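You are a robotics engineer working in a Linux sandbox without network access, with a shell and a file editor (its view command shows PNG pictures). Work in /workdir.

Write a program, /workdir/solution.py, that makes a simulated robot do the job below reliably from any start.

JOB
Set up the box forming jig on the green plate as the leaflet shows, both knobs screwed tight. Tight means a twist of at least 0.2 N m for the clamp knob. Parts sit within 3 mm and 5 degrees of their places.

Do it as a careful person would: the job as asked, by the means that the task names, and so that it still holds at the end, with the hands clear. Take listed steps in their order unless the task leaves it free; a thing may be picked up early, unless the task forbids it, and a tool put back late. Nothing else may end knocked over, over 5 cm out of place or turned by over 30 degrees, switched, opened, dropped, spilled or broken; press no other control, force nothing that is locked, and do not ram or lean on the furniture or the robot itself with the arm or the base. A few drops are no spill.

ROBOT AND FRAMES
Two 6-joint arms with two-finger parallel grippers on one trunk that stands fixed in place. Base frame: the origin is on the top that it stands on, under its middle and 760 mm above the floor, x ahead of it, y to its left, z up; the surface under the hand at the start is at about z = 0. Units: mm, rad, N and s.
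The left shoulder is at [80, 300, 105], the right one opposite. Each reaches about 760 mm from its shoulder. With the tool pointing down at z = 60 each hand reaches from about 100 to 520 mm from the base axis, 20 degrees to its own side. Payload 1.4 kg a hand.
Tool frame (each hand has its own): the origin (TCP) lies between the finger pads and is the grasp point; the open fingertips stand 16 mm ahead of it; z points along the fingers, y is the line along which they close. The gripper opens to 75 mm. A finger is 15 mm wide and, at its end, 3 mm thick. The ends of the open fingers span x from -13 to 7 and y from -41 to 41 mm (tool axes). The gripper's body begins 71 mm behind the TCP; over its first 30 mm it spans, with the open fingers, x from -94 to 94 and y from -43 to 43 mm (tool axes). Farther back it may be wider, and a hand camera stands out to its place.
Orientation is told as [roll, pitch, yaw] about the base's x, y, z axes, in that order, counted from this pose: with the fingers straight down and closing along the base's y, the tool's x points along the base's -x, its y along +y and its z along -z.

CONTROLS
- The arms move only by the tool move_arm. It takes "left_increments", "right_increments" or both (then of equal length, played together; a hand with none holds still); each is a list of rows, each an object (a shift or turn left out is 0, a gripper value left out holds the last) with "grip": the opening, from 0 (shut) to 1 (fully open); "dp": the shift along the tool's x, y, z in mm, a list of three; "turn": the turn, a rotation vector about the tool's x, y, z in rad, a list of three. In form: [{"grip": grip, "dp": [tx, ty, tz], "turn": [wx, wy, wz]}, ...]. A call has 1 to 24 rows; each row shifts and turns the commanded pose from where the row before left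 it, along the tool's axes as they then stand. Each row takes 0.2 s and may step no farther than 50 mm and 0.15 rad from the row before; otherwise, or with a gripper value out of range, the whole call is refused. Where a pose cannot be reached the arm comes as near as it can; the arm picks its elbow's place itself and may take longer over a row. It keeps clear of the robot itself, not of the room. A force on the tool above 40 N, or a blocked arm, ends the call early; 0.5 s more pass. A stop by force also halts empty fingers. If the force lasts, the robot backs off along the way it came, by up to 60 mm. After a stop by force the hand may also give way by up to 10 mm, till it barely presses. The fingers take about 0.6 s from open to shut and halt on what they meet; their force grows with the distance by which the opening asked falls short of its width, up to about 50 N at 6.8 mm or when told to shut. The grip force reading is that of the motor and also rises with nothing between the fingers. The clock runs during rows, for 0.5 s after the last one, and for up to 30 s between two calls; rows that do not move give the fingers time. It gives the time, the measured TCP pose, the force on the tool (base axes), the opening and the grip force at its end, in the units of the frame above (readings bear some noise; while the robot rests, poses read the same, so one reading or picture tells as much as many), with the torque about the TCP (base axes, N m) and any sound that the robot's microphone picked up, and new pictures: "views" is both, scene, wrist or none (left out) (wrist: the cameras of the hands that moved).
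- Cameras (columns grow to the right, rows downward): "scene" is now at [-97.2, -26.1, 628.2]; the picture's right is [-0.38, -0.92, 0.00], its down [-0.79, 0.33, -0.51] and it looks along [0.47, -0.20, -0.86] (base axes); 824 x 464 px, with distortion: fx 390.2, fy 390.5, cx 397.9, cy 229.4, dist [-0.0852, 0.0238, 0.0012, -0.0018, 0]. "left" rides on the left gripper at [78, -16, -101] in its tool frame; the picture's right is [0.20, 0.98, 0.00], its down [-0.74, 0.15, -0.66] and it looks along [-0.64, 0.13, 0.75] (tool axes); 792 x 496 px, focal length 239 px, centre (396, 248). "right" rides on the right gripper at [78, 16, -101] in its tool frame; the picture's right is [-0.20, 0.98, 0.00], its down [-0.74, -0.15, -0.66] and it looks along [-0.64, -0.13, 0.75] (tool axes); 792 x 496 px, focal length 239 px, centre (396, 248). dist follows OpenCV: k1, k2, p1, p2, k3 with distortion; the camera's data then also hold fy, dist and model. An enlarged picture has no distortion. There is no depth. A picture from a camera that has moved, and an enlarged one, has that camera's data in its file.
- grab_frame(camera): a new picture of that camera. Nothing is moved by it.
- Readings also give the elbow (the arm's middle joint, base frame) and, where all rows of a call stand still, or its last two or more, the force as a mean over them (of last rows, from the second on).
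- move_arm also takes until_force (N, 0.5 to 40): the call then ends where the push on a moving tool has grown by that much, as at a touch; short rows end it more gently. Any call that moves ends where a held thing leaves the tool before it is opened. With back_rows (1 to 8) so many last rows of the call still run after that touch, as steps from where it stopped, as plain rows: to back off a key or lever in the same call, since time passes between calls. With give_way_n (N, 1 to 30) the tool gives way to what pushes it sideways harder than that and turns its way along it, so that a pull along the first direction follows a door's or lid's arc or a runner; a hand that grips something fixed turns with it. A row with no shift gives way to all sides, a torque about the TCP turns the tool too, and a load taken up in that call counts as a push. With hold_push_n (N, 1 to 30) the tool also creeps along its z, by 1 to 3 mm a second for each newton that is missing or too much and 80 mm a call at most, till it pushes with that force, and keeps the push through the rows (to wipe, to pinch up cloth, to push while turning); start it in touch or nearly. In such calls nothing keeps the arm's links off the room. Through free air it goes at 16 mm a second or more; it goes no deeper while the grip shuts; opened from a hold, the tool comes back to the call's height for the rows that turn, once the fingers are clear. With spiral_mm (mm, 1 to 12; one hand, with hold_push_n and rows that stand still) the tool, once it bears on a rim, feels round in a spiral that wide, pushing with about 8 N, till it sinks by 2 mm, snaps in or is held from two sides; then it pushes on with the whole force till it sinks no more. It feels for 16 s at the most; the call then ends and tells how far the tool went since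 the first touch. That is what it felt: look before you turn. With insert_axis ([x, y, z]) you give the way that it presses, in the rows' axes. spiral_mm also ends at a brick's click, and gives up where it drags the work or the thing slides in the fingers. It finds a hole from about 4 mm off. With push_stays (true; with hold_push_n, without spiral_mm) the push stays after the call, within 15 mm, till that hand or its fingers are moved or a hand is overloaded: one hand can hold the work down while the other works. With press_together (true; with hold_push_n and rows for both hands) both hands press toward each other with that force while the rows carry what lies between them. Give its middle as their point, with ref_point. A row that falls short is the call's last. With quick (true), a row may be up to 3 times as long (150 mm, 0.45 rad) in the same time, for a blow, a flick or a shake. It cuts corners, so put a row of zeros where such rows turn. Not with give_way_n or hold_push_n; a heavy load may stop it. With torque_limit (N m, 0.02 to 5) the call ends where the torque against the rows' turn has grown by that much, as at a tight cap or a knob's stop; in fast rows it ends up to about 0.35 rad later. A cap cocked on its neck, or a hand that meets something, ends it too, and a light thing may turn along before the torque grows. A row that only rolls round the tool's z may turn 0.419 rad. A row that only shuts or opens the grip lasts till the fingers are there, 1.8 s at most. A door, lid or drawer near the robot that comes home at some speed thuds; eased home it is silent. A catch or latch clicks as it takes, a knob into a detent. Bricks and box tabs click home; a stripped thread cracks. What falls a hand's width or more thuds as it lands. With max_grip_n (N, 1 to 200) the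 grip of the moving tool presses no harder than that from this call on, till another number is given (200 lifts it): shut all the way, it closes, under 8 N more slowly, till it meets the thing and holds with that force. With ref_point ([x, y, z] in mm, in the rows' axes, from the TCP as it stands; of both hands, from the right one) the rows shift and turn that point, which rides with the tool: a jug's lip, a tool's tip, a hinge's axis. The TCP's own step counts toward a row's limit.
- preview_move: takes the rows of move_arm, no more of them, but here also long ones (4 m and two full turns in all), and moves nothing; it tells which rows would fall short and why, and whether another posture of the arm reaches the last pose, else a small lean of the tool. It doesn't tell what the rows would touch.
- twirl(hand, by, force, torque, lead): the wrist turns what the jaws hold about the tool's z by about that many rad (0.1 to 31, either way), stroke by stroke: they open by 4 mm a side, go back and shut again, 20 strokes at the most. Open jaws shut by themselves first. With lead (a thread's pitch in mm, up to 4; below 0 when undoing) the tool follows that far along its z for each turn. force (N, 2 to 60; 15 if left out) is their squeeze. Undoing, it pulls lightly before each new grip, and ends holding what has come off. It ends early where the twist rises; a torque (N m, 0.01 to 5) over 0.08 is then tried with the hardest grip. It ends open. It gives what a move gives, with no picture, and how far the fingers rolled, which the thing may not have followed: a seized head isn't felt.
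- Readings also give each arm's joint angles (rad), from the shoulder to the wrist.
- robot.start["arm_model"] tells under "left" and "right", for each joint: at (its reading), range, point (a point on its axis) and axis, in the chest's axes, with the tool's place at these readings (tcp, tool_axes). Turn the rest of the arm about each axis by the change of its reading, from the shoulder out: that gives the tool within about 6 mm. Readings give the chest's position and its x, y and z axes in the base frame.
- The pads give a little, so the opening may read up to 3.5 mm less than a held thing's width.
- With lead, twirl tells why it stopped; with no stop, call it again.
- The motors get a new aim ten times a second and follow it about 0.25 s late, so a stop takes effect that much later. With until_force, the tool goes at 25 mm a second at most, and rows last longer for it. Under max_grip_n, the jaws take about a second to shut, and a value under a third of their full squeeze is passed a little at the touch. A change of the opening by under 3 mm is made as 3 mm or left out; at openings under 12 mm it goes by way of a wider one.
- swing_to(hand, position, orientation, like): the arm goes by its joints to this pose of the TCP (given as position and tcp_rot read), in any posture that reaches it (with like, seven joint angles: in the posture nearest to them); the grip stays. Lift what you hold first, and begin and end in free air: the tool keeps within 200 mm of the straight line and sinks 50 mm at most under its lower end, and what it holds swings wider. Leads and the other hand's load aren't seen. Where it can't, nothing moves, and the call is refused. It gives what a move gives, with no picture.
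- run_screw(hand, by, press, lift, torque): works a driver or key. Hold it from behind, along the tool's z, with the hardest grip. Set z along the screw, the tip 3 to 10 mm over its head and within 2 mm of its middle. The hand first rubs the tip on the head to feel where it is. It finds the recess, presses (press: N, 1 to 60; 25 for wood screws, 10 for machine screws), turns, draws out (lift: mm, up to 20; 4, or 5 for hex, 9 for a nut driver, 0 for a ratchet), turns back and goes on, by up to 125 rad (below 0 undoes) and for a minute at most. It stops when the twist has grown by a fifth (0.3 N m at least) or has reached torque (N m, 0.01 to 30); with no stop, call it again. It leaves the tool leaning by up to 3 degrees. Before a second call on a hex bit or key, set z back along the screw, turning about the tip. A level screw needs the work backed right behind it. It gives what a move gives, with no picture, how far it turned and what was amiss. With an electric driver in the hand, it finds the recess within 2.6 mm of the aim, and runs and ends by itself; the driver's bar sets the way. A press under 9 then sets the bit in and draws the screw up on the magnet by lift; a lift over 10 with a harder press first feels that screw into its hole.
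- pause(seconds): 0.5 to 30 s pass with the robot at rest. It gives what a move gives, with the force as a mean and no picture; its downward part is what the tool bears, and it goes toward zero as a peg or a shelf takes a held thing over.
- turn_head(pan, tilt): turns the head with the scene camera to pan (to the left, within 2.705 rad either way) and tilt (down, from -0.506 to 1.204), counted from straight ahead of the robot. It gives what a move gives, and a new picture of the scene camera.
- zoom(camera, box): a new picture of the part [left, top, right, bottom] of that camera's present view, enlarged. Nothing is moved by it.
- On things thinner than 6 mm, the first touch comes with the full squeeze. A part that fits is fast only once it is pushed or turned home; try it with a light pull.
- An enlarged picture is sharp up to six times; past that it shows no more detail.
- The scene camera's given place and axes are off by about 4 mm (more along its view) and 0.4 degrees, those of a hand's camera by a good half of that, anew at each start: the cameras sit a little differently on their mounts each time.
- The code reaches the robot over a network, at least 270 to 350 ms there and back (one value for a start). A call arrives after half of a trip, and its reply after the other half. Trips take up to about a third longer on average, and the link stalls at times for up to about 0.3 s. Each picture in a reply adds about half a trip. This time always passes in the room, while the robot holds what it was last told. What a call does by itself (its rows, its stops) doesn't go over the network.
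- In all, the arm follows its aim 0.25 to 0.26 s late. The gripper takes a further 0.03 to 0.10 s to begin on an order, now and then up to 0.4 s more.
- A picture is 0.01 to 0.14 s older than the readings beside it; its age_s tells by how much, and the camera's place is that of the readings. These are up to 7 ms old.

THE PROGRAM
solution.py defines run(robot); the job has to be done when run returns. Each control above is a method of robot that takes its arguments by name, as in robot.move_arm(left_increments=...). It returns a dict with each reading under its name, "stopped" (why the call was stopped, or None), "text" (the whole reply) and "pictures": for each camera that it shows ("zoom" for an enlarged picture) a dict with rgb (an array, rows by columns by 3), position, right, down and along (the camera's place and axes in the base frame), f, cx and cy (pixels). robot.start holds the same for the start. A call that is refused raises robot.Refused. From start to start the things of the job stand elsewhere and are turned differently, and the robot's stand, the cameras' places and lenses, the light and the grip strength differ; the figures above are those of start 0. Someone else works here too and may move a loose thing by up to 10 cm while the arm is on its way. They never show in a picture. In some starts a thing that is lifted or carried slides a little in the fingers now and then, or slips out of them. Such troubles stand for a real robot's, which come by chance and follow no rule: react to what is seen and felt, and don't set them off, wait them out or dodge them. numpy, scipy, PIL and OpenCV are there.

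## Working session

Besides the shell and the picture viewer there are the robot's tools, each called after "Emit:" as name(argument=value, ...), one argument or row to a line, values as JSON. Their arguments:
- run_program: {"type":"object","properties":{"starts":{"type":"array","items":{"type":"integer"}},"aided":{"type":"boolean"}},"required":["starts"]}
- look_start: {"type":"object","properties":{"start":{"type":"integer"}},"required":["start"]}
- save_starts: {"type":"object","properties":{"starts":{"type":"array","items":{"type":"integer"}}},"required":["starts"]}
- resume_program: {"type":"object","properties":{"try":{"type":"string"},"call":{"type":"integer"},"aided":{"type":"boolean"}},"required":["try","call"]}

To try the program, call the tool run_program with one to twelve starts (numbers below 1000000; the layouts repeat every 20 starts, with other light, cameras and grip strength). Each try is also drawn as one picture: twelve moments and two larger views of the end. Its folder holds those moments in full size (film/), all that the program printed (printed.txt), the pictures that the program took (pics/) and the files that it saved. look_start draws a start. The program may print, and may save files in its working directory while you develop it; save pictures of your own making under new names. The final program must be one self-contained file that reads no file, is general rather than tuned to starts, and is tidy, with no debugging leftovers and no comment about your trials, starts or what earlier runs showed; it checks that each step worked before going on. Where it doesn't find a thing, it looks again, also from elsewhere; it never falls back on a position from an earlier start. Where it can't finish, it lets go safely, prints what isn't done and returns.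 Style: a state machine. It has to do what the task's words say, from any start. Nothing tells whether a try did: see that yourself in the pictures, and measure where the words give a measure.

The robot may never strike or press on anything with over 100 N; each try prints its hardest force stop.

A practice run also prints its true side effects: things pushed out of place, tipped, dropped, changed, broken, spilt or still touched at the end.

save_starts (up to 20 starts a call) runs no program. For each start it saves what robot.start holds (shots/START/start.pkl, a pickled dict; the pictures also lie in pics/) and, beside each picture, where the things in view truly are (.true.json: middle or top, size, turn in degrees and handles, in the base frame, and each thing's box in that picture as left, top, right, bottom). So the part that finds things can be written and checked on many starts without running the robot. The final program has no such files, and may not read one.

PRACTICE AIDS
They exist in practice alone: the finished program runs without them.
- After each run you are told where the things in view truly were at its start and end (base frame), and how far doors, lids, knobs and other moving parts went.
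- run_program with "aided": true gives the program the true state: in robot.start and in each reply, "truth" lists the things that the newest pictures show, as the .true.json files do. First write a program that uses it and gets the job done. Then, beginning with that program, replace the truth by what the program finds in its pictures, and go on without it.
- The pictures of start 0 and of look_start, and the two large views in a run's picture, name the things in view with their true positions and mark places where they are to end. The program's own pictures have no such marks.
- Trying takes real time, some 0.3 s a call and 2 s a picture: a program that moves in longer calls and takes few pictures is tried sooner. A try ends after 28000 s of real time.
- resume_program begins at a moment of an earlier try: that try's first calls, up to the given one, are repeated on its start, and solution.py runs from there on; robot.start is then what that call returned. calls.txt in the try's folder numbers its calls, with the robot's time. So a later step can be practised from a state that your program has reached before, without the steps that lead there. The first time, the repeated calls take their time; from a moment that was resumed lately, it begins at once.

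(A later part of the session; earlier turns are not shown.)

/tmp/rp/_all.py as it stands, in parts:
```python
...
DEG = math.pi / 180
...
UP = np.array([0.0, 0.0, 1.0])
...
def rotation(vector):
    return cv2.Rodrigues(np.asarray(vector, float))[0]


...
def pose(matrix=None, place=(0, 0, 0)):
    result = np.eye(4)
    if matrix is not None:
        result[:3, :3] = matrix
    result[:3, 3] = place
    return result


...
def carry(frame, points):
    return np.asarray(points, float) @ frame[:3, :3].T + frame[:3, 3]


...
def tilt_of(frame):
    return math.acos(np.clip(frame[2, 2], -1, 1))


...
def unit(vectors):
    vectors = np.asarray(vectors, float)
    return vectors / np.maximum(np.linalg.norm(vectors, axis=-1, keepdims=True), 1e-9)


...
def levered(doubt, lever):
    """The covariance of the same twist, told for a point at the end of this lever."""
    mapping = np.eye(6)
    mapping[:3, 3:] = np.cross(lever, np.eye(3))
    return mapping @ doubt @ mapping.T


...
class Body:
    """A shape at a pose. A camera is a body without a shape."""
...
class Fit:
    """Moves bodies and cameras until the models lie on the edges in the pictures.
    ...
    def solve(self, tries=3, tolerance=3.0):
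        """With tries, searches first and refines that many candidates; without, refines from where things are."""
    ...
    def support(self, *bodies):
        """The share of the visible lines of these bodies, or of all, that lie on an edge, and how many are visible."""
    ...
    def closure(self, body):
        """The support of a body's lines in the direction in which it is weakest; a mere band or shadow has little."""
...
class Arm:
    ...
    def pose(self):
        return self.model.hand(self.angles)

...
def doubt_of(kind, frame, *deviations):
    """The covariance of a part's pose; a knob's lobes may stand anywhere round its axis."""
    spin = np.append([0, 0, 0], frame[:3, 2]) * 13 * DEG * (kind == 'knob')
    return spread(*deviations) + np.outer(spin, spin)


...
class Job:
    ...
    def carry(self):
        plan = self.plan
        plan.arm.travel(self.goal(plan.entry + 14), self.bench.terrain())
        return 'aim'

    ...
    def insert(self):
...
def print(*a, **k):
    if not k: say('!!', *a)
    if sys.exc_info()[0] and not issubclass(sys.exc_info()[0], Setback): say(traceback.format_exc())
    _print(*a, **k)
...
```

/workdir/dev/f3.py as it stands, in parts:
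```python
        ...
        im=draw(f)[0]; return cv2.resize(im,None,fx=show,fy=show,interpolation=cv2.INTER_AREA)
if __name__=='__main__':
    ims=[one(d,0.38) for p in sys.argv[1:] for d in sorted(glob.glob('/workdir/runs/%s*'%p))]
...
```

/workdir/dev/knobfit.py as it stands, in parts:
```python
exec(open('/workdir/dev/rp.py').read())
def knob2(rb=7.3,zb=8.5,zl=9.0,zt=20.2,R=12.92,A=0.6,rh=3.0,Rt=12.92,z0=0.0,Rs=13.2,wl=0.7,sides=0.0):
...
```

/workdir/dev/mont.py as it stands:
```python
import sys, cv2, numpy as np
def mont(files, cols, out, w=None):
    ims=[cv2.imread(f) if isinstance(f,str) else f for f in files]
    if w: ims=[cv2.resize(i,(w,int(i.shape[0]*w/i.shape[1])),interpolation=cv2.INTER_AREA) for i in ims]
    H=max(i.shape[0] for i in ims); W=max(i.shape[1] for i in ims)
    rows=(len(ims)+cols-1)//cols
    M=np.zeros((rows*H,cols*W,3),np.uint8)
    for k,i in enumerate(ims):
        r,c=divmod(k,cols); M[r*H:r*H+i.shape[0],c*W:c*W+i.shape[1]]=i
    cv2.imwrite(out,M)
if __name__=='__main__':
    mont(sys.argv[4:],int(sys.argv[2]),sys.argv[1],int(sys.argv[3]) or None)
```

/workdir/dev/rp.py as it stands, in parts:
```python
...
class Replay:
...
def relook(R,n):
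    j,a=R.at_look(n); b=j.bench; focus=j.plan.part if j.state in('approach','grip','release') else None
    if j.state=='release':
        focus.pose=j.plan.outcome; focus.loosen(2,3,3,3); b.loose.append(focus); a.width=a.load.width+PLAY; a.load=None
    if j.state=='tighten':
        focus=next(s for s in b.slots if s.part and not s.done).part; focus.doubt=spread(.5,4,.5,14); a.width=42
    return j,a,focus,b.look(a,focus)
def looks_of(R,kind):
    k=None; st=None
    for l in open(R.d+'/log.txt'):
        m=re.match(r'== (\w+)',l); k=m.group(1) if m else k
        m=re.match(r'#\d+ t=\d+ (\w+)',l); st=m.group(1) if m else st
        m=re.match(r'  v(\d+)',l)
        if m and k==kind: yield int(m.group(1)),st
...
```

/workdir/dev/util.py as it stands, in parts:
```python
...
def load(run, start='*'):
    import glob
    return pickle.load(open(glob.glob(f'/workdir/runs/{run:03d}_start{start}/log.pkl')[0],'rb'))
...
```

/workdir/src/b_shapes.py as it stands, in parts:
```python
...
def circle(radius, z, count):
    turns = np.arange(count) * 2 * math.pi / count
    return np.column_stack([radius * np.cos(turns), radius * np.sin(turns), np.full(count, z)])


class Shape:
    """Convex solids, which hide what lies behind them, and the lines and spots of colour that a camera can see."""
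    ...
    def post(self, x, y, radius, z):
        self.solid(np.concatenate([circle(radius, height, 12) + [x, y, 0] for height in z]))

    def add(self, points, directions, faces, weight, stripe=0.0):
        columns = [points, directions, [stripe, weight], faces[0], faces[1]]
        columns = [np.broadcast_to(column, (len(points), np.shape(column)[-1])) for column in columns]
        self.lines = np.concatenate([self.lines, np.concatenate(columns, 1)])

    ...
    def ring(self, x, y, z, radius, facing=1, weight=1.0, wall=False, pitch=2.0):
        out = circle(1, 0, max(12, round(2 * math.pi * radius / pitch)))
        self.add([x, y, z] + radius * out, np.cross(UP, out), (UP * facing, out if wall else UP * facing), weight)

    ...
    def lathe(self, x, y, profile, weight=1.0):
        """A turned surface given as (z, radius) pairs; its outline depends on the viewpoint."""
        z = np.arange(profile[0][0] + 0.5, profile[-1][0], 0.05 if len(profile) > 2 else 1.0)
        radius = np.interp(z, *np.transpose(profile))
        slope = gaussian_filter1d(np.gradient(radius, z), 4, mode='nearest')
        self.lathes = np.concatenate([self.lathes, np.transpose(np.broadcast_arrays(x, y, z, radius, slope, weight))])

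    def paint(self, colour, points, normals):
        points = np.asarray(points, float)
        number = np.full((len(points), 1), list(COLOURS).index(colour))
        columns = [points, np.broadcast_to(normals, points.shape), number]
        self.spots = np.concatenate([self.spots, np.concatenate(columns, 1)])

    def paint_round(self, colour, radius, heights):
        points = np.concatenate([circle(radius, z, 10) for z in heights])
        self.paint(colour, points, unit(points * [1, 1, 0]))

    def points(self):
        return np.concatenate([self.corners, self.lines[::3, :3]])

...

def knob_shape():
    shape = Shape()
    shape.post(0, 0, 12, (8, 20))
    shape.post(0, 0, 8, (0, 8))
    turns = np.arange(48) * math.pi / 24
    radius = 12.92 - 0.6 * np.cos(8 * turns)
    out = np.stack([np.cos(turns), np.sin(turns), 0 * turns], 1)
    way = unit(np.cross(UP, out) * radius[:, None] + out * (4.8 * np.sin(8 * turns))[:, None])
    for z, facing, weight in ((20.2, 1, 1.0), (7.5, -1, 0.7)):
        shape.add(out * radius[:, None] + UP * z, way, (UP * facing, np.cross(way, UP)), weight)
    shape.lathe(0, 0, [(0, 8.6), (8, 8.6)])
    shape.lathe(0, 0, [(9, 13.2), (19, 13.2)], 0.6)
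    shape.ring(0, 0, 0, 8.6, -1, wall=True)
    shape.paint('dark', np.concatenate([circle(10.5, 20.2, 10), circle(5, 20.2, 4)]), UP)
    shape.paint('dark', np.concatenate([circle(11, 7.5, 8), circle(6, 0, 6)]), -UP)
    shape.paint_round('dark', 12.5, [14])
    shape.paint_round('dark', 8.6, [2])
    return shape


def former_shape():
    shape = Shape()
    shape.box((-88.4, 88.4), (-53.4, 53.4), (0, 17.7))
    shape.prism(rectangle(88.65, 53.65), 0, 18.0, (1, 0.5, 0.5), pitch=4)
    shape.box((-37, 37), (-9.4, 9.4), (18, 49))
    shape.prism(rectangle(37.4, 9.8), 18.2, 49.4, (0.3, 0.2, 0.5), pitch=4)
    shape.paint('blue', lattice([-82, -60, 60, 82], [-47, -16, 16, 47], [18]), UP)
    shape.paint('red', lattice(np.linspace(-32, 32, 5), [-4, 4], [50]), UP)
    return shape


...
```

View /workdir/out/a.png

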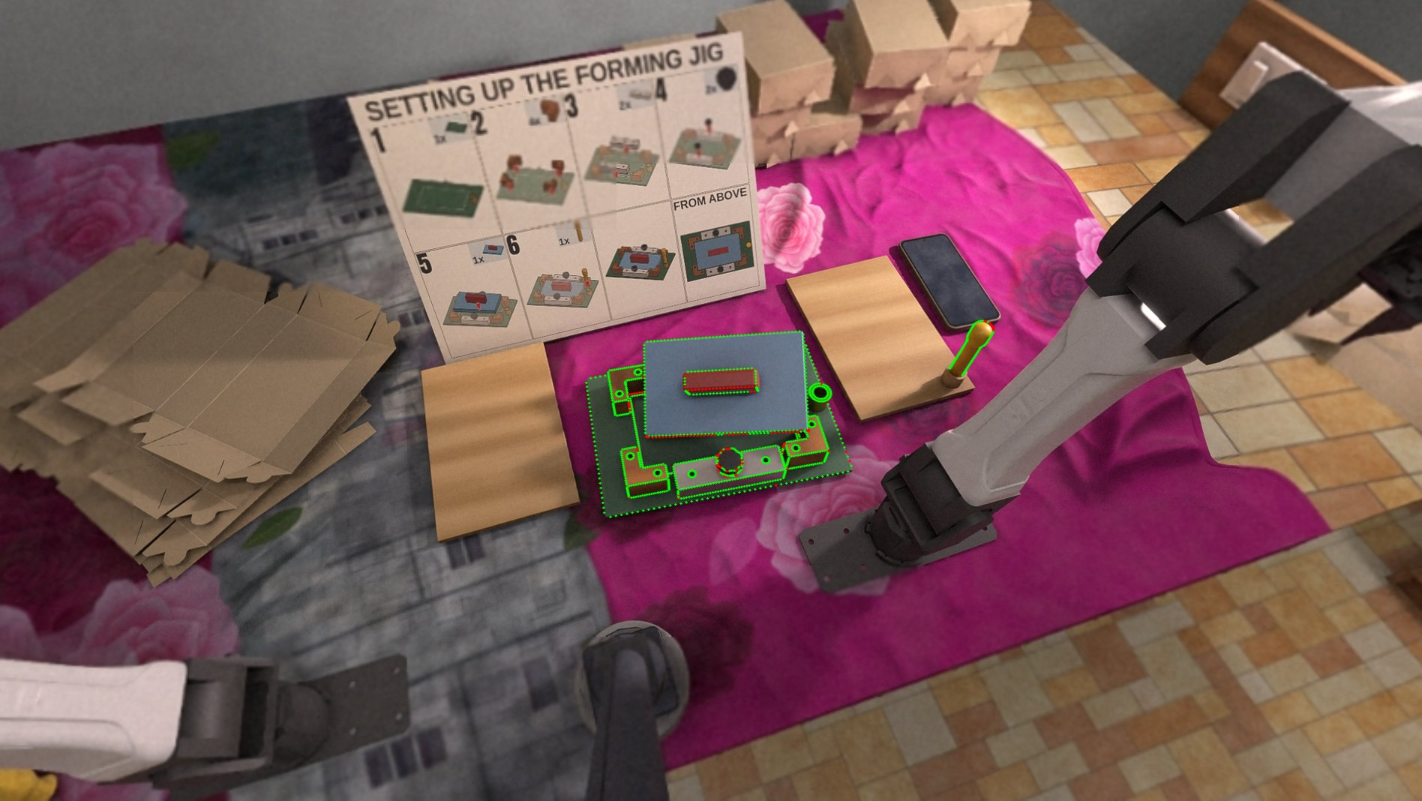

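```bash
cd /workdir && grep -v 'stops so far' runs/024_start111/log.txt | awk '/^== knob/ && !d {d=NR} {a[NR]=$0} END {for(i=d;i<=d+75;i++) print substr(a[i],1,190)}' | grep -v '^#.*\(aim\|thread\)'
```

```text
== knob right cost 1.3 w 26 steep 0 from [ 207.1 -362.1    6.5] to [ 173.4 -148.7   32. ] slot 0.6s
#242 t=426 approach
  v249 0.7s plate 0.64/104 C [ 0.4  0.4  0.3 -0.1 -0.2 -0. ] focus 0.59/132 at [ 204.9 -366.6    8. ] tilt 0.0 
  = knob right cost 2.0 w 26 steep 0 from [ 204.9 -366.6    8. ] to [ 173.4 -148.7   32. ] slot 1.1s
#249 t=446 grip
  v252 0.7s plate 0.52/81 C [ 0.4  0.2  0.1  0.   0.  -0.1] focus 0.56/132 at [ 204.9 -366.9    8.7] tilt 0.0 
#258 t=459 carry
  v261 0.6s plate 0.77/228 C [-0.   0.6 -0.3  0.   0.1  0. ] held 0.49/75 slip [-3.7  0.5 -0.5 -0.   0.1 -2.6] off [ 2.3  2.1 22.4 -0.4 -0.1  2.8] 
  v267 0.6s plate 0.79/192 C [-0.2  0.3 -0.3 -0.   0.1  0.2] held 0.54/72 slip [-3.3  0.6 -1.2  0.  -0.1 -1.6] off [ 0.2  0.5 11.2  0.2  0.1 -0.9] 
  height 22.9 [0.2, 0.9, -0.4]
#272 t=478 retry
  v276 0.6s plate 0.79/190 C [-0.2  0.4 -0.4 -0.   0.1  0.1] held 0.52/75 slip [-3.5  0.4 -0.5  0.  -0.  -3. ] off [ 0.   0.7 13.8  0.  -0.4  1.4] 
  v280 0.5s plate 0.79/196 C [-0.   0.2 -0.2 -0.   0.  -0.1] held 0.47/75 slip [-3.2  0.1 -0.7 -0.1  0.  -2. ] off [-0.4 -0.4 10.3 -0.2  0.3 -1. ] 
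  v286 0.6s plate 0.78/191 C [-0.3  0.1 -0.2 -0.  -0.   0.2] held 0.53/75 slip [-3.1  0.6 -1.4  0.  -0.1 -1.8] off [-0.2  0.4 11.3 -0.  -0.2 -0.4] 
  height 23.8 [0.8, 1.7, 0.7]
#291 t=501 retry
  v295 0.5s plate 0.78/189 C [-0.1  0.2 -0.3  0.   0.1  0.1] held 0.51/75 slip [-3.2  0.3 -0.9 -0.1  0.  -2.5] off [-0.1  0.1 13.5  0.3 -0.   0.8] 
  v298 0.5s plate 0.80/190 C [-0.6  0.  -0.3 -0.1  0.   0.2] held 0.52/75 slip [-3.2  0.5 -1.1 -0.1  0.  -1.6] off [-1.2  0.2 11.   0.1  0.  -0.9] 
  height 21.9 [1.2, 0.4, -0.1]
#303 t=518 retry
  v307 0.6s plate 0.78/192 C [-0.2  0.5 -0.1 -0.1 -0.   0.2] held 0.52/75 slip [-3.5  0.4 -0.5 -0.   0.1 -2.4] off [-0.6  0.6 13.8 -0.  -0.4  1. ] 
  v313 0.5s plate 0.81/196 C [-0.   0.1 -0.  -0.   0.   0.1] held 0.50/75 slip [-3.5  0.4 -0.5 -0.   0.1 -2.6] off [-0.  -1.5 10.6 -0.3 -0.1  0.3] 
  height 22.5 [2.7, 1.7, 0.5]
#318 t=537 retry
  v322 0.5s plate 0.80/199 C [-0.2  0.5 -0.1  0.   0.   0.2] held 0.52/75 slip [-3.8  0.5 -0.2  0.   0.  -2.2] off [ 0.1 -1.2 14.9  0.1 -0.2 -0.5] 
  v326 0.5s plate 0.80/187 C [-0.5  0.5 -0.1  0.   0.1  0.2] held 0.51/75 slip [-3.3  0.4 -0.9 -0.  -0.1 -1.5] off [ 1.4 -0.3 10.6  0.2 -0.1 -0.5] 
  height 22.8 [2.6, 2.8, 0.9]
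#331 t=554 retry
  v335 0.5s plate 0.78/201 C [ 0.3 -0.1 -0.1  0.1 -0.  -0. ] held 0.54/67 slip [ -2.6   0.1   0.2   0.  -11.9  -5.5] off [ 1.8  3.6 14.  11.9 -1.5  4. ] 
  v341 0.6s plate 0.80/210 C [-0.6 -0.6  0.6 -0.3  0.1  0.1] held 0.51/75 slip [-3.2  0.4 -0.9  0.1  0.1 -1.6] off [  0.   -1.3  11.6 -11.5   1.3  -3.9] 
  v346 0.6s plate 0.80/188 C [-0.2  0.2 -0.4 -0.  -0.   0.1] held 0.67/49 slip [ 0.  0. -0.  0.  0.  0.] off [-2.   3.9  9.8 18.1 -1.8  1.8] 
  v350 0.5s plate 0.80/211 C [-0.7 -0.4  0.8 -0.3  0.   0.2] held 0.72/51 slip [ 0.8  0.1 -1.2  0.   0.  -3.9] off [-0.4  1.5 10.6  0.3  0.9  3.9] 
  v358 0.5s plate 0.79/232 C [-0.4 -0.6  0.4 -0.3  0.   0.1] held 0.71/52 slip [ 0.9  0.2 -1.5 -0.  -0.  -3.7] off [ 0.3  1.6 11.1  0.1 -0.2 -0.5] 
  height 22.5 [0.5, -0.6, 1.3]
#363 t=591 retry
!! Setback in state retry: the knob does not go in
#366 t=595 recover
#367 t=596 carry
  v370 0.6s plate 0.69/33 C [ 0.4  1.1  0.3  0.2 -0.  -0. ] held 0.74/47 slip [-0.5 -0.2  0.3 -0.  -7.1 -3.5] off [-0.9  1.6 25.5  6.9 -0.7  0.5] 
  v373 0.5s plate 0.48/3 C [-0.2  0.1 -0.2 -0.   0.   0. ] held 0.78/43 slip [ 0. -0.  0.  0.  0.  0.] off [-0.2  1.9 12.1  2.6 -0.1 -0.1] 
  v378 0.6s plate 0.31/3 C [-0.2 -0.4 -0.2 -0.   0.   0. ] held 0.73/51 slip [ 0.  -0.  -0.1 -0.  -0.  -0.9] off [-2.   0.4 13.4  0.1  0.4  0.9] 
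#378 t=606 insert
  height 3.0 [0.1, 0.2, 13.8]
#381 t=612 release
  v385 0.6s plate 0.78/10 C [ 0.   0.9  0.6  0.2  0.  -0.1] focus 0.77/115 at [ 211.2 -366.5    8.3] tilt 0.0 seat [ 6.3  0.4 -0.4  0.  -0.   6.1] 
#385 t=615 choose
== knob right cost 1.3 w 26 steep 0 from [ 211.2 -366.5    8.3] to [ 173.4 -148.7   32. ] slot 0.5s
#385 t=615 approach
  v389 0.6s plate 0.65/112 C [ 0.7  0.   0.2  0.  -0.  -0. ] focus 0.73/134 at [ 211.5 -366.9    9.7] tilt 0.0 
  = knob right cost 1.0 w 26 steep 0 from [ 211.5 -366.9    9.7] to [ 173.4 -148.7   32. ] slot 1.0s
#389 t=621 grip
  v393 0.6s plate 0.63/89 C [ 0.4  0.3  0.2 -0.  -0.   0. ] focus 0.69/137 at [ 211.6 -367.4   10.6] tilt 0.0 
#397 t=632 carry
  v400 0.4s plate 0.75/270 C [-0.   0.4 -0.2 -0.1 -0.1  0.1] held 0.76/63 slip [-1.1  0.2  2.3  0.  -0.   0. ] off [ 2.3 -1.5 19.6 -0.1 -0.   0.4] 
  v405 0.4s plate 0.77/230 C [ 0.4  0.2 -0.4 -0.  -0.1 -0.1] held 0.74/65 slip [-1.2  0.3  2.4  0.   0.1  0.9] off [-0.1 -0.3 10.3 -0.   0.  -0.9] 
  height 6.3 [0.7, -0.1, -1.5]
#409 t=648 release
  v413 0.4s plate 0.80/275 C [ 0.1  0.2 -0.6 -0.   0.   0.2] focus 0.73/140 at [ 173.4 -148.2   38.4] tilt 0.0 seat [ 0.1  0.4  0.9  0.  -0.   0. ] 
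#413 t=651 choose
#413 t=651 tighten
  v417 0.5s plate 0.75/259 C [-0.2  0.2 -0.1  0.   0.2  0.3] focus 0.65/138 at [ 173.4 -148.8   38.5] tilt 0.0 
```

```bash
cd /workdir && python3 - <<'E'
import cv2,sys,numpy as np
sys.path.insert(0,'dev')
from mont import mont
ims=[]
for n in (249,252,261,346,389,400):
    im=cv2.imread('runs/024_start111/v%03dz.jpg'%n); h,w=im.shape[:2]
    im=im[h//2-330:h//2+330,w//2-330:w//2+330]
    im=(255*(im/255.)**0.6).astype(np.uint8)
    ims.append(cv2.resize(im,(440,440)))
mont(ims,3,'out/a.png')
E
grep -A3 -i knob shots/11/pics/000_scene.true.json | head -5; python3 - <<'E'
import json
d=json.load(open('/workdir/shots/11/pics/000_scene.true.json'))
for t in (d if isinstance(d,list) else d.get('things',d)): print(str(t)[:200])
E
```

```text
{"time_s": 0.0, "things": [{"name": "jig plate", "centre": [243.0, -157.0, 19.0], "size": [274.0, 180.0, 38.0], "yaw": -96.0, "tilt": 0, "foot_top_z": [0.0, 39.0], "box": [286, 212, 447, 335]}, {"name": "corner block", "centre": [219.0, 141.0, 23.0], "size": [44.0, 44.0, 30.0], "yaw": 82.0, "tilt": 0, "foot_top_z": [8.0, 38.0], "box": [198, 335, 234, 368]}, {"name": "corner block", "centre": [214.0, 34.0, 23.0], "size": [44.0, 44.0, 30.0], "yaw": 171.0, "tilt": 0, "foot_top_z": [8.0, 38.0], "box": [261, 304, 293, 340]}, {"name": "corner block", "centre": [286.0, 121.0, 23.0], "size": [44.0, 44.0, 30.0], "yaw": 0.0, "tilt": 0, "foot_top_z": [8.0, 38.0], "box": [200, 293, 232, 330]}, {"name": "corner block", "centre": [290.0, 32.0, 23.0], "size": [44.0, 44.0, 30.0], "yaw": -177.0, "tilt": 0, "foot_top_z": [8.0, 38.0], "box": [250, 270, 281, 306]}, {"name": "side fence", "centre": [344.0, 85.0, 20.0], "size": [116.0, 30.0, 24.0], "yaw": -90.0, "tilt": 0, "foot_top_z": [8.0, 32.0], "box": [194, 257, 261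, 301]}, {"name": "side fence", "centre": [397.0, 85.0, 20.0], "size": [116.0, 30.0, 24.0], "yaw": -90.0, "tilt": 0, "foot_top_z": [8.0, 32.0], "box": [189, 238, 254, 280]}, {"name": "former block", "centre": [333.0, -395.0, 33.0], "size": [178.0, 108.0, 50.0], "yaw": 0.0, "tilt": 0, "foot_top_z": [8.0, 58.0], "box": [400, 155, 454, 228]}, {"name": "creasing stick", "centre": [213.0, -447.0, 59.0], "size": [21.0, 21.0, 102.0], "yaw": -90.0, "tilt": 0, "foot_top_z": [8.0, 110.0], "box": [493, 185, 504, 211]}, {"name": "clamp knob", "centre": [213.0, -341.0, 19.0], "size": [28.0, 28.0, 21.0], "yaw": -90.0, "tilt": 0, "foot_top_z": [8.0, 29.0], "box": [443, 228, 456, 242]}, {"name": "front wall", "centre": [392.0, 258.0, 20.0], "handles": [[380.0, 244.0, 24.0]], "moves": "turns", "axis": [-0.77, 0.64, 0.0], "pivot": [408.0, 276.0, 15.0], "now": 13.0, "shut_open": [90.0, 0.0], "box": [95, 257, 170, 348]}, {"name": "front wall", "centre": [372.0, 312.0, 14.0], "handles": [[359.0, 299.0, 14.0]], "moves": "turns", "axis": [-0.72, 0.69, 0.0], "pivot": [389.0, 330.0, 14.0], "now": -0.0, "shut_open": [90.0, 0.0], "box": [62, 342, 99, 374]}, {"name": "box blank", "centre": [442.0, 318.0, 16.0], "size": [108.0, 178.0, 1.0], "yaw": -130.0, "tilt": 1, "foot_top_z": [14.0, 17.0], "box": [47, 250, 150, 343]}, {"name": "far front hook tab", "centre": [405.0, 250.0, 12.0], "handles": [[413.0, 236.0, 12.0]], "moves": "turns", "axis": [-0.77, -0.64, -0.02], "pivot": [391.0, 262.0, 12.0], "now": -0.0, "shut_open": [90.0, 0.0], "box": [141, 289, 152, 307]}, {"name": "near lid corner tab", "centre": [387.0, 260.0, 4.0], "handles": [[397.0, 248.0, 4.0]], "moves": "turns", "axis": [-0.82, -0.57, 0.0], "pivot": [377.0, 276.0, 4.0], "now": 0.0, "shut_open": [90.0, 0.0], "box": [144, 296, 151, 306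]}, {"name": "near lid corner tab", "centre": [393.0, 249.0, 3.0], "handles": [[403.0, 237.0, 3.0]], "moves": "turns", "axis": [-0.8, -0.6, 0.0], "pivot": [383.0, 264.0, 3.0], "now": 0.0, "shut_open": [90.0, 0.0], "box": [141, 291, 156, 311]}]}
{'name': 'jig plate', 'centre': [243.0, -157.0, 19.0], 'size': [274.0, 180.0, 38.0], 'yaw': -96.0, 'tilt': 0, 'foot_top_z': [0.0, 39.0], 'box': [286, 212, 447, 335]}
{'name': 'corner block', 'centre': [219.0, 141.0, 23.0], 'size': [44.0, 44.0, 30.0], 'yaw': 82.0, 'tilt': 0, 'foot_top_z': [8.0, 38.0], 'box': [198, 335, 234, 368]}
{'name': 'corner block', 'centre': [214.0, 34.0, 23.0], 'size': [44.0, 44.0, 30.0], 'yaw': 171.0, 'tilt': 0, 'foot_top_z': [8.0, 38.0], 'box': [261, 304, 293, 340]}
{'name': 'corner block', 'centre': [286.0, 121.0, 23.0], 'size': [44.0, 44.0, 30.0], 'yaw': 0.0, 'tilt': 0, 'foot_top_z': [8.0, 38.0], 'box': [200, 293, 232, 330]}
{'name': 'corner block', 'centre': [290.0, 32.0, 23.0], 'size': [44.0, 44.0, 30.0], 'yaw': -177.0, 'tilt': 0, 'foot_top_z': [8.0, 38.0], 'box': [250, 270, 281, 306]}
{'name': 'side fence', 'centre': [344.0, 85.0, 20.0], 'size': [116.0, 30.0, 24.0], 'yaw': -90.0, 'tilt': 0, 'foot_top_z': [8.0, 32.0], 'box': [194, 257, 261, 301]}
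{'name': 'side fence', 'centre': [397.0, 85.0, 20.0], 'size': [116.0, 30.0, 24.0], 'yaw': -90.0, 'tilt': 0, 'foot_top_z': [8.0, 32.0], 'box': [189, 238, 254, 280]}
{'name': 'former block', 'centre': [333.0, -395.0, 33.0], 'size': [178.0, 108.0, 50.0], 'yaw': 0.0, 'tilt': 0, 'foot_top_z': [8.0, 58.0], 'box': [400, 155, 454, 228]}
{'name': 'creasing stick', 'centre': [213.0, -447.0, 59.0], 'size': [21.0, 21.0, 102.0], 'yaw': -90.0, 'tilt': 0, 'foot_top_z': [8.0, 110.0], 'box': [493, 185, 504, 211]}
{'name': 'clamp knob', 'centre': [213.0, -341.0, 19.0], 'size': [28.0, 28.0, 21.0], 'yaw': -90.0, 'tilt': 0, 'foot_top_z': [8.0, 29.0], 'box': [443, 228, 456, 242]}
{'name': 'front wall', 'centre': [392.0, 258.0, 20.0], 'handles': [[380.0, 244.0, 24.0]], 'moves': 'turns', 'axis': [-0.77, 0.64, 0.0], 'pivot': [408.0, 276.0, 15.0], 'now': 13.0, 'shut_open': [90.0, 
{'name': 'front wall', 'centre': [372.0, 312.0, 14.0], 'handles': [[359.0, 299.0, 14.0]], 'moves': 'turns', 'axis': [-0.72, 0.69, 0.0], 'pivot': [389.0, 330.0, 14.0], 'now': -0.0, 'shut_open': [90.0, 
{'name': 'box blank', 'centre': [442.0, 318.0, 16.0], 'size': [108.0, 178.0, 1.0], 'yaw': -130.0, 'tilt': 1, 'foot_top_z': [14.0, 17.0], 'box': [47, 250, 150, 343]}
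{'name': 'far front hook tab', 'centre': [405.0, 250.0, 12.0], 'handles': [[413.0, 236.0, 12.0]], 'moves': 'turns', 'axis': [-0.77, -0.64, -0.02], 'pivot': [391.0, 262.0, 12.0], 'now': -0.0, 'shut_ope
{'name': 'near lid corner tab', 'centre': [387.0, 260.0, 4.0], 'handles': [[397.0, 248.0, 4.0]], 'moves': 'turns', 'axis': [-0.82, -0.57, 0.0], 'pivot': [377.0, 276.0, 4.0], 'now': 0.0, 'shut_open': [
{'name': 'near lid corner tab', 'centre': [393.0, 249.0, 3.0], 'handles': [[403.0, 237.0, 3.0]], 'moves': 'turns', 'axis': [-0.8, -0.6, 0.0], 'pivot': [383.0, 264.0, 3.0], 'now': 0.0, 'shut_open': [90
```

View /workdir/out/a.png

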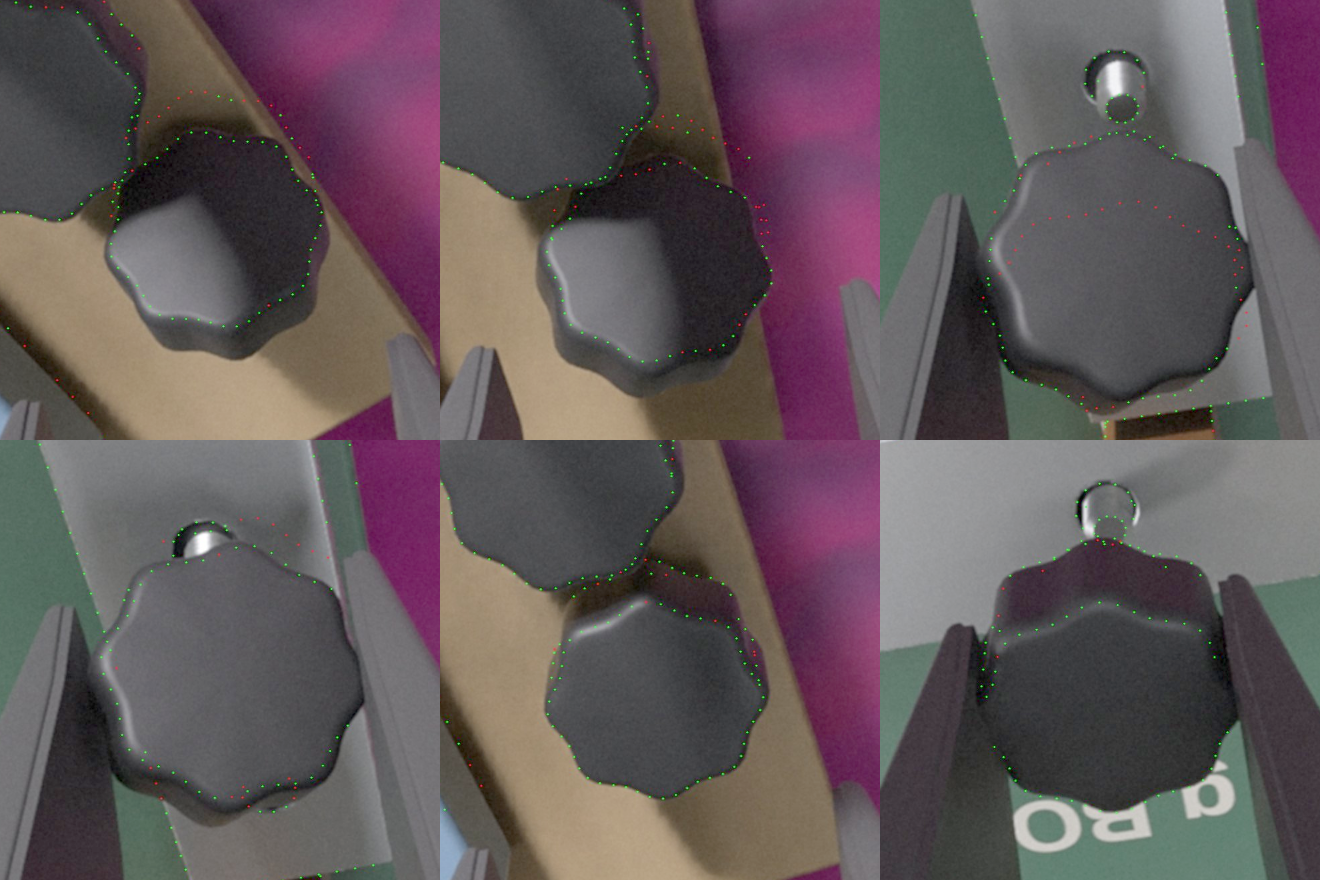

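```bash
cd /workdir && cp -r src src_v024 && python3 - <<'E'
import re
p='src/b_shapes.py'; s=open(p).read()
a=s.index('def knob_shape():'); b=s.index('def former_shape():')
s=s[:a]+'''def knob_shape():
    """A head with eight lobes on a round boss."""
    shape = Shape()
    shape.post(0, 0, 12.3, (9.9, 20.3))
    shape.post(0, 0, 7.1, (0.2, 9.9))
    turns, out = np.arange(48) * math.pi / 24, circle(1, 0, 48)
    for z, facing, middle, weight in ((20.6, 1, 13.0, 1.0), (9.6, -1, 13.4, 0.7)):
        radius = middle - 0.6 * np.cos(8 * turns)
        way = unit(np.cross(UP, out) * radius[:, None] + out * (4.8 * np.sin(8 * turns))[:, None])
        shape.add(out * radius[:, None] + UP * z, way, (UP * facing, np.cross(way, UP)), weight)
    shape.lathe(0, 0, [(0, 7.65), (7.7, 7.65)])
    shape.lathe(0, 0, [(10.6, 13.55), (19.4, 13.55)], 0.6)
    shape.ring(0, 0, 0, 7.65, -1, wall=True)
    shape.ring(0, 0, 0, 3.05, -1, pitch=1.2)
    shape.paint('dark', np.concatenate([circle(10.5, 20.6, 10), circle(5, 20.6, 4)]), UP)
    shape.paint('dark', np.concatenate([circle(11, 9.6, 8), circle(5, 0, 6)]), -UP)
    shape.paint_round('dark', 12.7, [15])
    shape.paint_round('dark', 7.6, [2])
    return shape


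'''+s[b:]
open(p,'w').write(s)
E
cat > /tmp/u2.py <<'E'
exec(open('/workdir/dev/rp.py').read())
def attitudes():
    out=[]
    for tilt,count in ((0,1),(28,6),(55,10),(90,12),(122,10),(150,6),(180,1)):
        for az in np.arange(count)*2*math.pi/count: out.append(rotation([0,0,az])@rotation([0,tilt*DEG,0]))
    return out
A=attitudes()
def tumble(views,knob,blockers,riders):
    mid=carry(knob.pose,[0,0,13]); fits=[]
    for Rm in A:
        fr=pose(Rm,mid-Rm@[0,0,13]); body=Body(knob.shape,fr)
        d=levered(doubt_of('knob',fr,2.5,3,9,9),-Rm@[0,0,13])
        f=Fit(views,[body],{body:d},blockers,riders).solve(1); fits.append(f)
    return fits
if __name__=='__main__':
  for d in sys.argv[1:]:
    R=Replay(d)
    for n,st in looks_of(R,'knob'):
        if st not in('approach',): continue
        try: j,a,focus,V=relook(R,n)
        except Exception as e: print(d,n,'ERR',repr(e)[:60]); continue
        if not focus or focus.kind!='knob': continue
        t0=time.time(); views=V.fit.views[-1:]; bl=[b for b in V.fit.bodies if b is not focus]
        body=Body(focus.shape,focus.pose); f0=Fit(views,[body],{body:doubt_of('knob',focus.pose,2.5,3,1,1)},bl,V.riders).solve(2)
        fits=sorted(tumble(views,focus,bl,V.riders),key=lambda f:-f.score)
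        f=fits[0]; b=f.bodies[0]; g=next(x for x in fits if x.bodies[0].pose[:3,2]@b.pose[:3,2]<0.9)
        print(d[-8:],n,st,'z %.1f t%.0f sup %.2f clo %.2f sc %.0f'%(focus.pose[2,3],tilt_of(focus.pose)/DEG,V.fit.support(focus)[0],V.fit.closure(focus),f0.score),'| best t%.0f low %.1f clo %.2f sc %.0f'%(tilt_of(b.pose)/DEG,carry(b.pose,b.shape.points())[:,2].min(),f.closure(b),f.score),'| 2nd t%.0f sc %.0f'%(tilt_of(g.bodies[0].pose)/DEG,g.score),'%.1fs'%(time.time()-t0),flush=True)
E
export OMP_NUM_THREADS=1; (python3 /tmp/u2.py 024_start111 024_start104 023_start115 023_start118 023_start135 > /tmp/o1.txt 2>&1 &  python3 /tmp/u2.py 024_start101 024_start102 024_start107 024_start108 024_start112 024_start114 023_start98 021_start97 021_start78 > /tmp/o2.txt 2>&1; wait); cat /tmp/o1.txt /tmp/o2.txt | cut -c1-170
```

```text
start111 249 approach z 7.2 t0 sup 0.59 clo 0.53 sc 26 | best t56 low 5.4 clo 0.53 sc 23 | 2nd t179 sc 22 1.2s
start111 389 approach z 9.0 t0 sup 0.73 clo 0.70 sc 30 | best t4 low 8.9 clo 0.71 sc 32 | 2nd t173 sc 23 1.1s
start111 511 approach z 8.6 t0 sup 0.71 clo 0.69 sc 22 | best t4 low 8.6 clo 0.68 sc 24 | 2nd t174 sc 21 1.1s
start104 224 approach z 9.1 t0 sup 0.78 clo 0.75 sc 32 | best t4 low 9.4 clo 0.73 sc 35 | 2nd t174 sc 27 1.2s
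start104 247 approach z 10.7 t0 sup 0.74 clo 0.69 sc 31 | best t6 low 8.9 clo 0.67 sc 31 | 2nd t176 sc 29 1.2s
start104 377 approach z 14.5 t90 sup 0.48 clo 0.44 sc 13 | best t116 low 2.0 clo 0.64 sc 39 | 2nd t55 sc 18 1.2s
start104 381 approach z 28.8 t174 sup 0.45 clo 0.43 sc 14 | best t116 low 1.8 clo 0.74 sc 51 | 2nd t157 sc 23 1.4s
start104 385 approach z 7.1 t0 sup 0.58 clo 0.55 sc 17 | best t7 low 5.7 clo 0.64 sc 18 | 2nd t105 sc 18 1.1s
start104 491 approach z 28.6 t84 sup 0.51 clo 0.22 sc 14 | best t87 low 15.7 clo 0.18 sc 12 | 2nd t92 sc 6 1.3s
start104 514 approach z 2.8 t0 sup 0.41 clo 0.39 sc 11 | best t93 low 6.3 clo 0.63 sc 35 | 2nd t91 sc 21 1.3s
start104 545 approach z 18.5 t107 sup 0.34 clo 0.29 sc -7 | best t59 low -2.6 clo 0.23 sc 5 | 2nd t153 sc -0 1.1s
start104 558 approach z 21.8 t90 sup 0.58 clo 0.47 sc 12 | best t118 low 7.6 clo 0.58 sc 16 | 2nd t175 sc 14 0.9s
start104 591 approach z 18.7 t98 sup 0.42 clo 0.27 sc 13 | best t84 low 4.3 clo 0.43 sc 12 | 2nd t117 sc 12 1.1s
start104 624 approach z 25.2 t94 sup 0.53 clo 0.33 sc 16 | best t91 low 11.1 clo 0.35 sc 15 | 2nd t88 sc 9 1.0s
start115 227 approach z 8.5 t0 sup 0.72 clo 0.69 sc 30 | best t3 low 8.6 clo 0.72 sc 34 | 2nd t174 sc 21 1.2s
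start115 361 approach z 15.9 t90 sup 0.66 clo 0.60 sc 41 | best t91 low 3.4 clo 0.65 sc 40 | 2nd t52 sc 13 1.1s
start115 365 approach z 15.0 t90 sup 0.71 clo 0.70 sc 31 | best t90 low 2.0 clo 0.70 sc 30 | 2nd t89 sc 12 1.2s
start115 376 approach z 16.2 t90 sup 0.67 clo 0.65 sc 30 | best t91 low 3.3 clo 0.63 sc 29 | 2nd t121 sc 8 1.1s
start115 421 approach z 22.1 t90 sup 0.73 clo 0.71 sc 33 | best t90 low 9.9 clo 0.69 sc 33 | 2nd t86 sc 22 1.2s
start115 444 approach z 7.4 t0 sup 0.42 clo 0.36 sc 9 | best t52 low 8.9 clo 0.63 sc 28 | 2nd t28 sc 14 1.2s
start115 499 approach z 21.2 t90 sup 0.43 clo 0.36 sc 7 | best t52 low 8.6 clo 0.73 sc 34 | 2nd t148 sc 15 1.2s
start115 524 approach z 14.4 t36 sup 0.77 clo 0.72 sc 28 | best t50 low 12.4 clo 0.78 sc 29 | 2nd t123 sc 21 1.3s
start115 559 approach z 8.5 t0 sup 0.73 clo 0.67 sc 33 | best t3 low 8.2 clo 0.72 sc 34 | 2nd t176 sc 17 1.2s
start118 171 approach z 9.6 t0 sup 0.81 clo 0.79 sc 36 | best t3 low 9.4 clo 0.77 sc 37 | 2nd t176 sc 22 1.2s
start118 304 approach z 18.0 t90 sup 0.65 clo 0.64 sc 31 | best t88 low 4.6 clo 0.67 sc 27 | 2nd t89 sc 19 1.3s
start118 308 approach z 14.4 t90 sup 0.75 clo 0.72 sc 35 | best t90 low 0.7 clo 0.72 sc 34 | 2nd t86 sc 28 1.3s
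start118 334 approach z 8.9 t0 sup 0.75 clo 0.72 sc 30 | best t5 low 8.4 clo 0.75 sc 34 | 2nd t173 sc 23 1.1s
start135 200 approach z 9.0 t0 sup 0.76 clo 0.74 sc 32 | best t3 low 9.3 clo 0.66 sc 32 | 2nd t122 sc 28 1.1s
start135 321 approach z 16.9 t90 sup 0.70 clo 0.66 sc 42 | best t90 low 3.1 clo 0.72 sc 42 | 2nd t31 sc 21 1.2s
start135 353 approach z 16.8 t90 sup 0.68 clo 0.64 sc 43 | best t90 low 4.3 clo 0.69 sc 42 | 2nd t51 sc 22 1.1s
start135 399 approach z 22.8 t90 sup 0.74 clo 0.71 sc 31 | best t91 low 9.5 clo 0.62 sc 31 | 2nd t85 sc 23 1.1s
start135 432 approach z 9.1 t0 sup 0.75 clo 0.70 sc 34 | best t2 low 10.0 clo 0.74 sc 36 | 2nd t175 sc 26 1.1s
start101 201 approach z 9.0 t0 sup 0.78 clo 0.73 sc 31 | best t4 low 9.1 clo 0.72 sc 34 | 2nd t174 sc 22 1.2s
start101 320 approach z 9.5 t0 sup 0.75 clo 0.71 sc 31 | best t6 low 9.0 clo 0.74 sc 34 | 2nd t173 sc 19 1.2s
start102 212 approach z 8.7 t0 sup 0.78 clo 0.77 sc 36 | best t3 low 8.9 clo 0.76 sc 36 | 2nd t176 sc 19 1.2s
start102 337 approach z 8.9 t0 sup 0.72 clo 0.69 sc 30 | best t4 low 8.8 clo 0.68 sc 31 | 2nd t116 sc 19 1.2s
start107 246 approach z 8.9 t0 sup 0.81 clo 0.78 sc 35 | best t2 low 9.2 clo 0.76 sc 36 | 2nd t93 sc 25 1.2s
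start107 367 approach z 10.9 t0 sup 0.69 clo 0.67 sc 26 | best t6 low 9.7 clo 0.65 sc 30 | 2nd t178 sc 26 1.3s
start108 193 approach z 9.6 t0 sup 0.79 clo 0.78 sc 34 | best t3 low 9.8 clo 0.79 sc 36 | 2nd t172 sc 21 1.3s
start108 320 approach z 9.8 t0 sup 0.78 clo 0.74 sc 32 | best t3 low 10.0 clo 0.71 sc 33 | 2nd t175 sc 19 1.3s
start112 205 approach z 8.9 t0 sup 0.79 clo 0.77 sc 36 | best t2 low 9.1 clo 0.76 sc 36 | 2nd t176 sc 19 1.3s
start112 332 approach z 9.4 t0 sup 0.78 clo 0.75 sc 32 | best t4 low 9.0 clo 0.71 sc 34 | 2nd t172 sc 21 1.3s
start114 169 approach z 9.3 t0 sup 0.81 clo 0.79 sc 36 | best t3 low 9.5 clo 0.78 sc 37 | 2nd t176 sc 19 1.1s
start114 292 approach z 9.7 t0 sup 0.79 clo 0.77 sc 32 | best t4 low 9.4 clo 0.74 sc 34 | 2nd t179 sc 22 1.2s
_start98 214 approach z 8.5 t0 sup 0.80 clo 0.78 sc 35 | best t3 low 8.8 clo 0.77 sc 36 | 2nd t177 sc 20 1.1s
_start98 346 approach z 14.9 t90 sup 0.72 clo 0.70 sc 37 | best t91 low 1.3 clo 0.70 sc 37 | 2nd t86 sc 20 1.1s
_start98 372 approach z 8.4 t0 sup 0.73 clo 0.68 sc 31 | best t4 low 8.7 clo 0.72 sc 34 | 2nd t52 sc 17 1.1s
_start97 174 approach z 8.5 t0 sup 0.76 clo 0.75 sc 35 | best t3 low 9.2 clo 0.75 sc 35 | 2nd t175 sc 20 1.2s
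_start97 292 approach z 14.5 t90 sup 0.69 clo 0.59 sc 38 | best t90 low 1.4 clo 0.59 sc 37 | 2nd t117 sc 15 1.3s
_start97 318 approach z 23.5 t90 sup 0.65 clo 0.61 sc 31 | best t87 low 9.4 clo 0.77 sc 33 | 2nd t90 sc 23 1.3s
_start97 346 approach z 8.5 t0 sup 0.76 clo 0.71 sc 32 | best t4 low 7.5 clo 0.66 sc 29 | 2nd t173 sc 17 1.3s
_start78 178 approach z 8.8 t0 sup 0.77 clo 0.76 sc 33 | best t3 low 9.0 clo 0.73 sc 35 | 2nd t175 sc 21 1.2s
_start78 296 approach z 14.5 t90 sup 0.70 clo 0.66 sc 32 | best t90 low 0.7 clo 0.68 sc 34 | 2nd t90 sc 21 1.3s
_start78 334 approach z 8.4 t0 sup 0.71 clo 0.66 sc 29 | best t5 low 8.4 clo 0.68 sc 30 | 2nd t180 sc 19 1.3s
```

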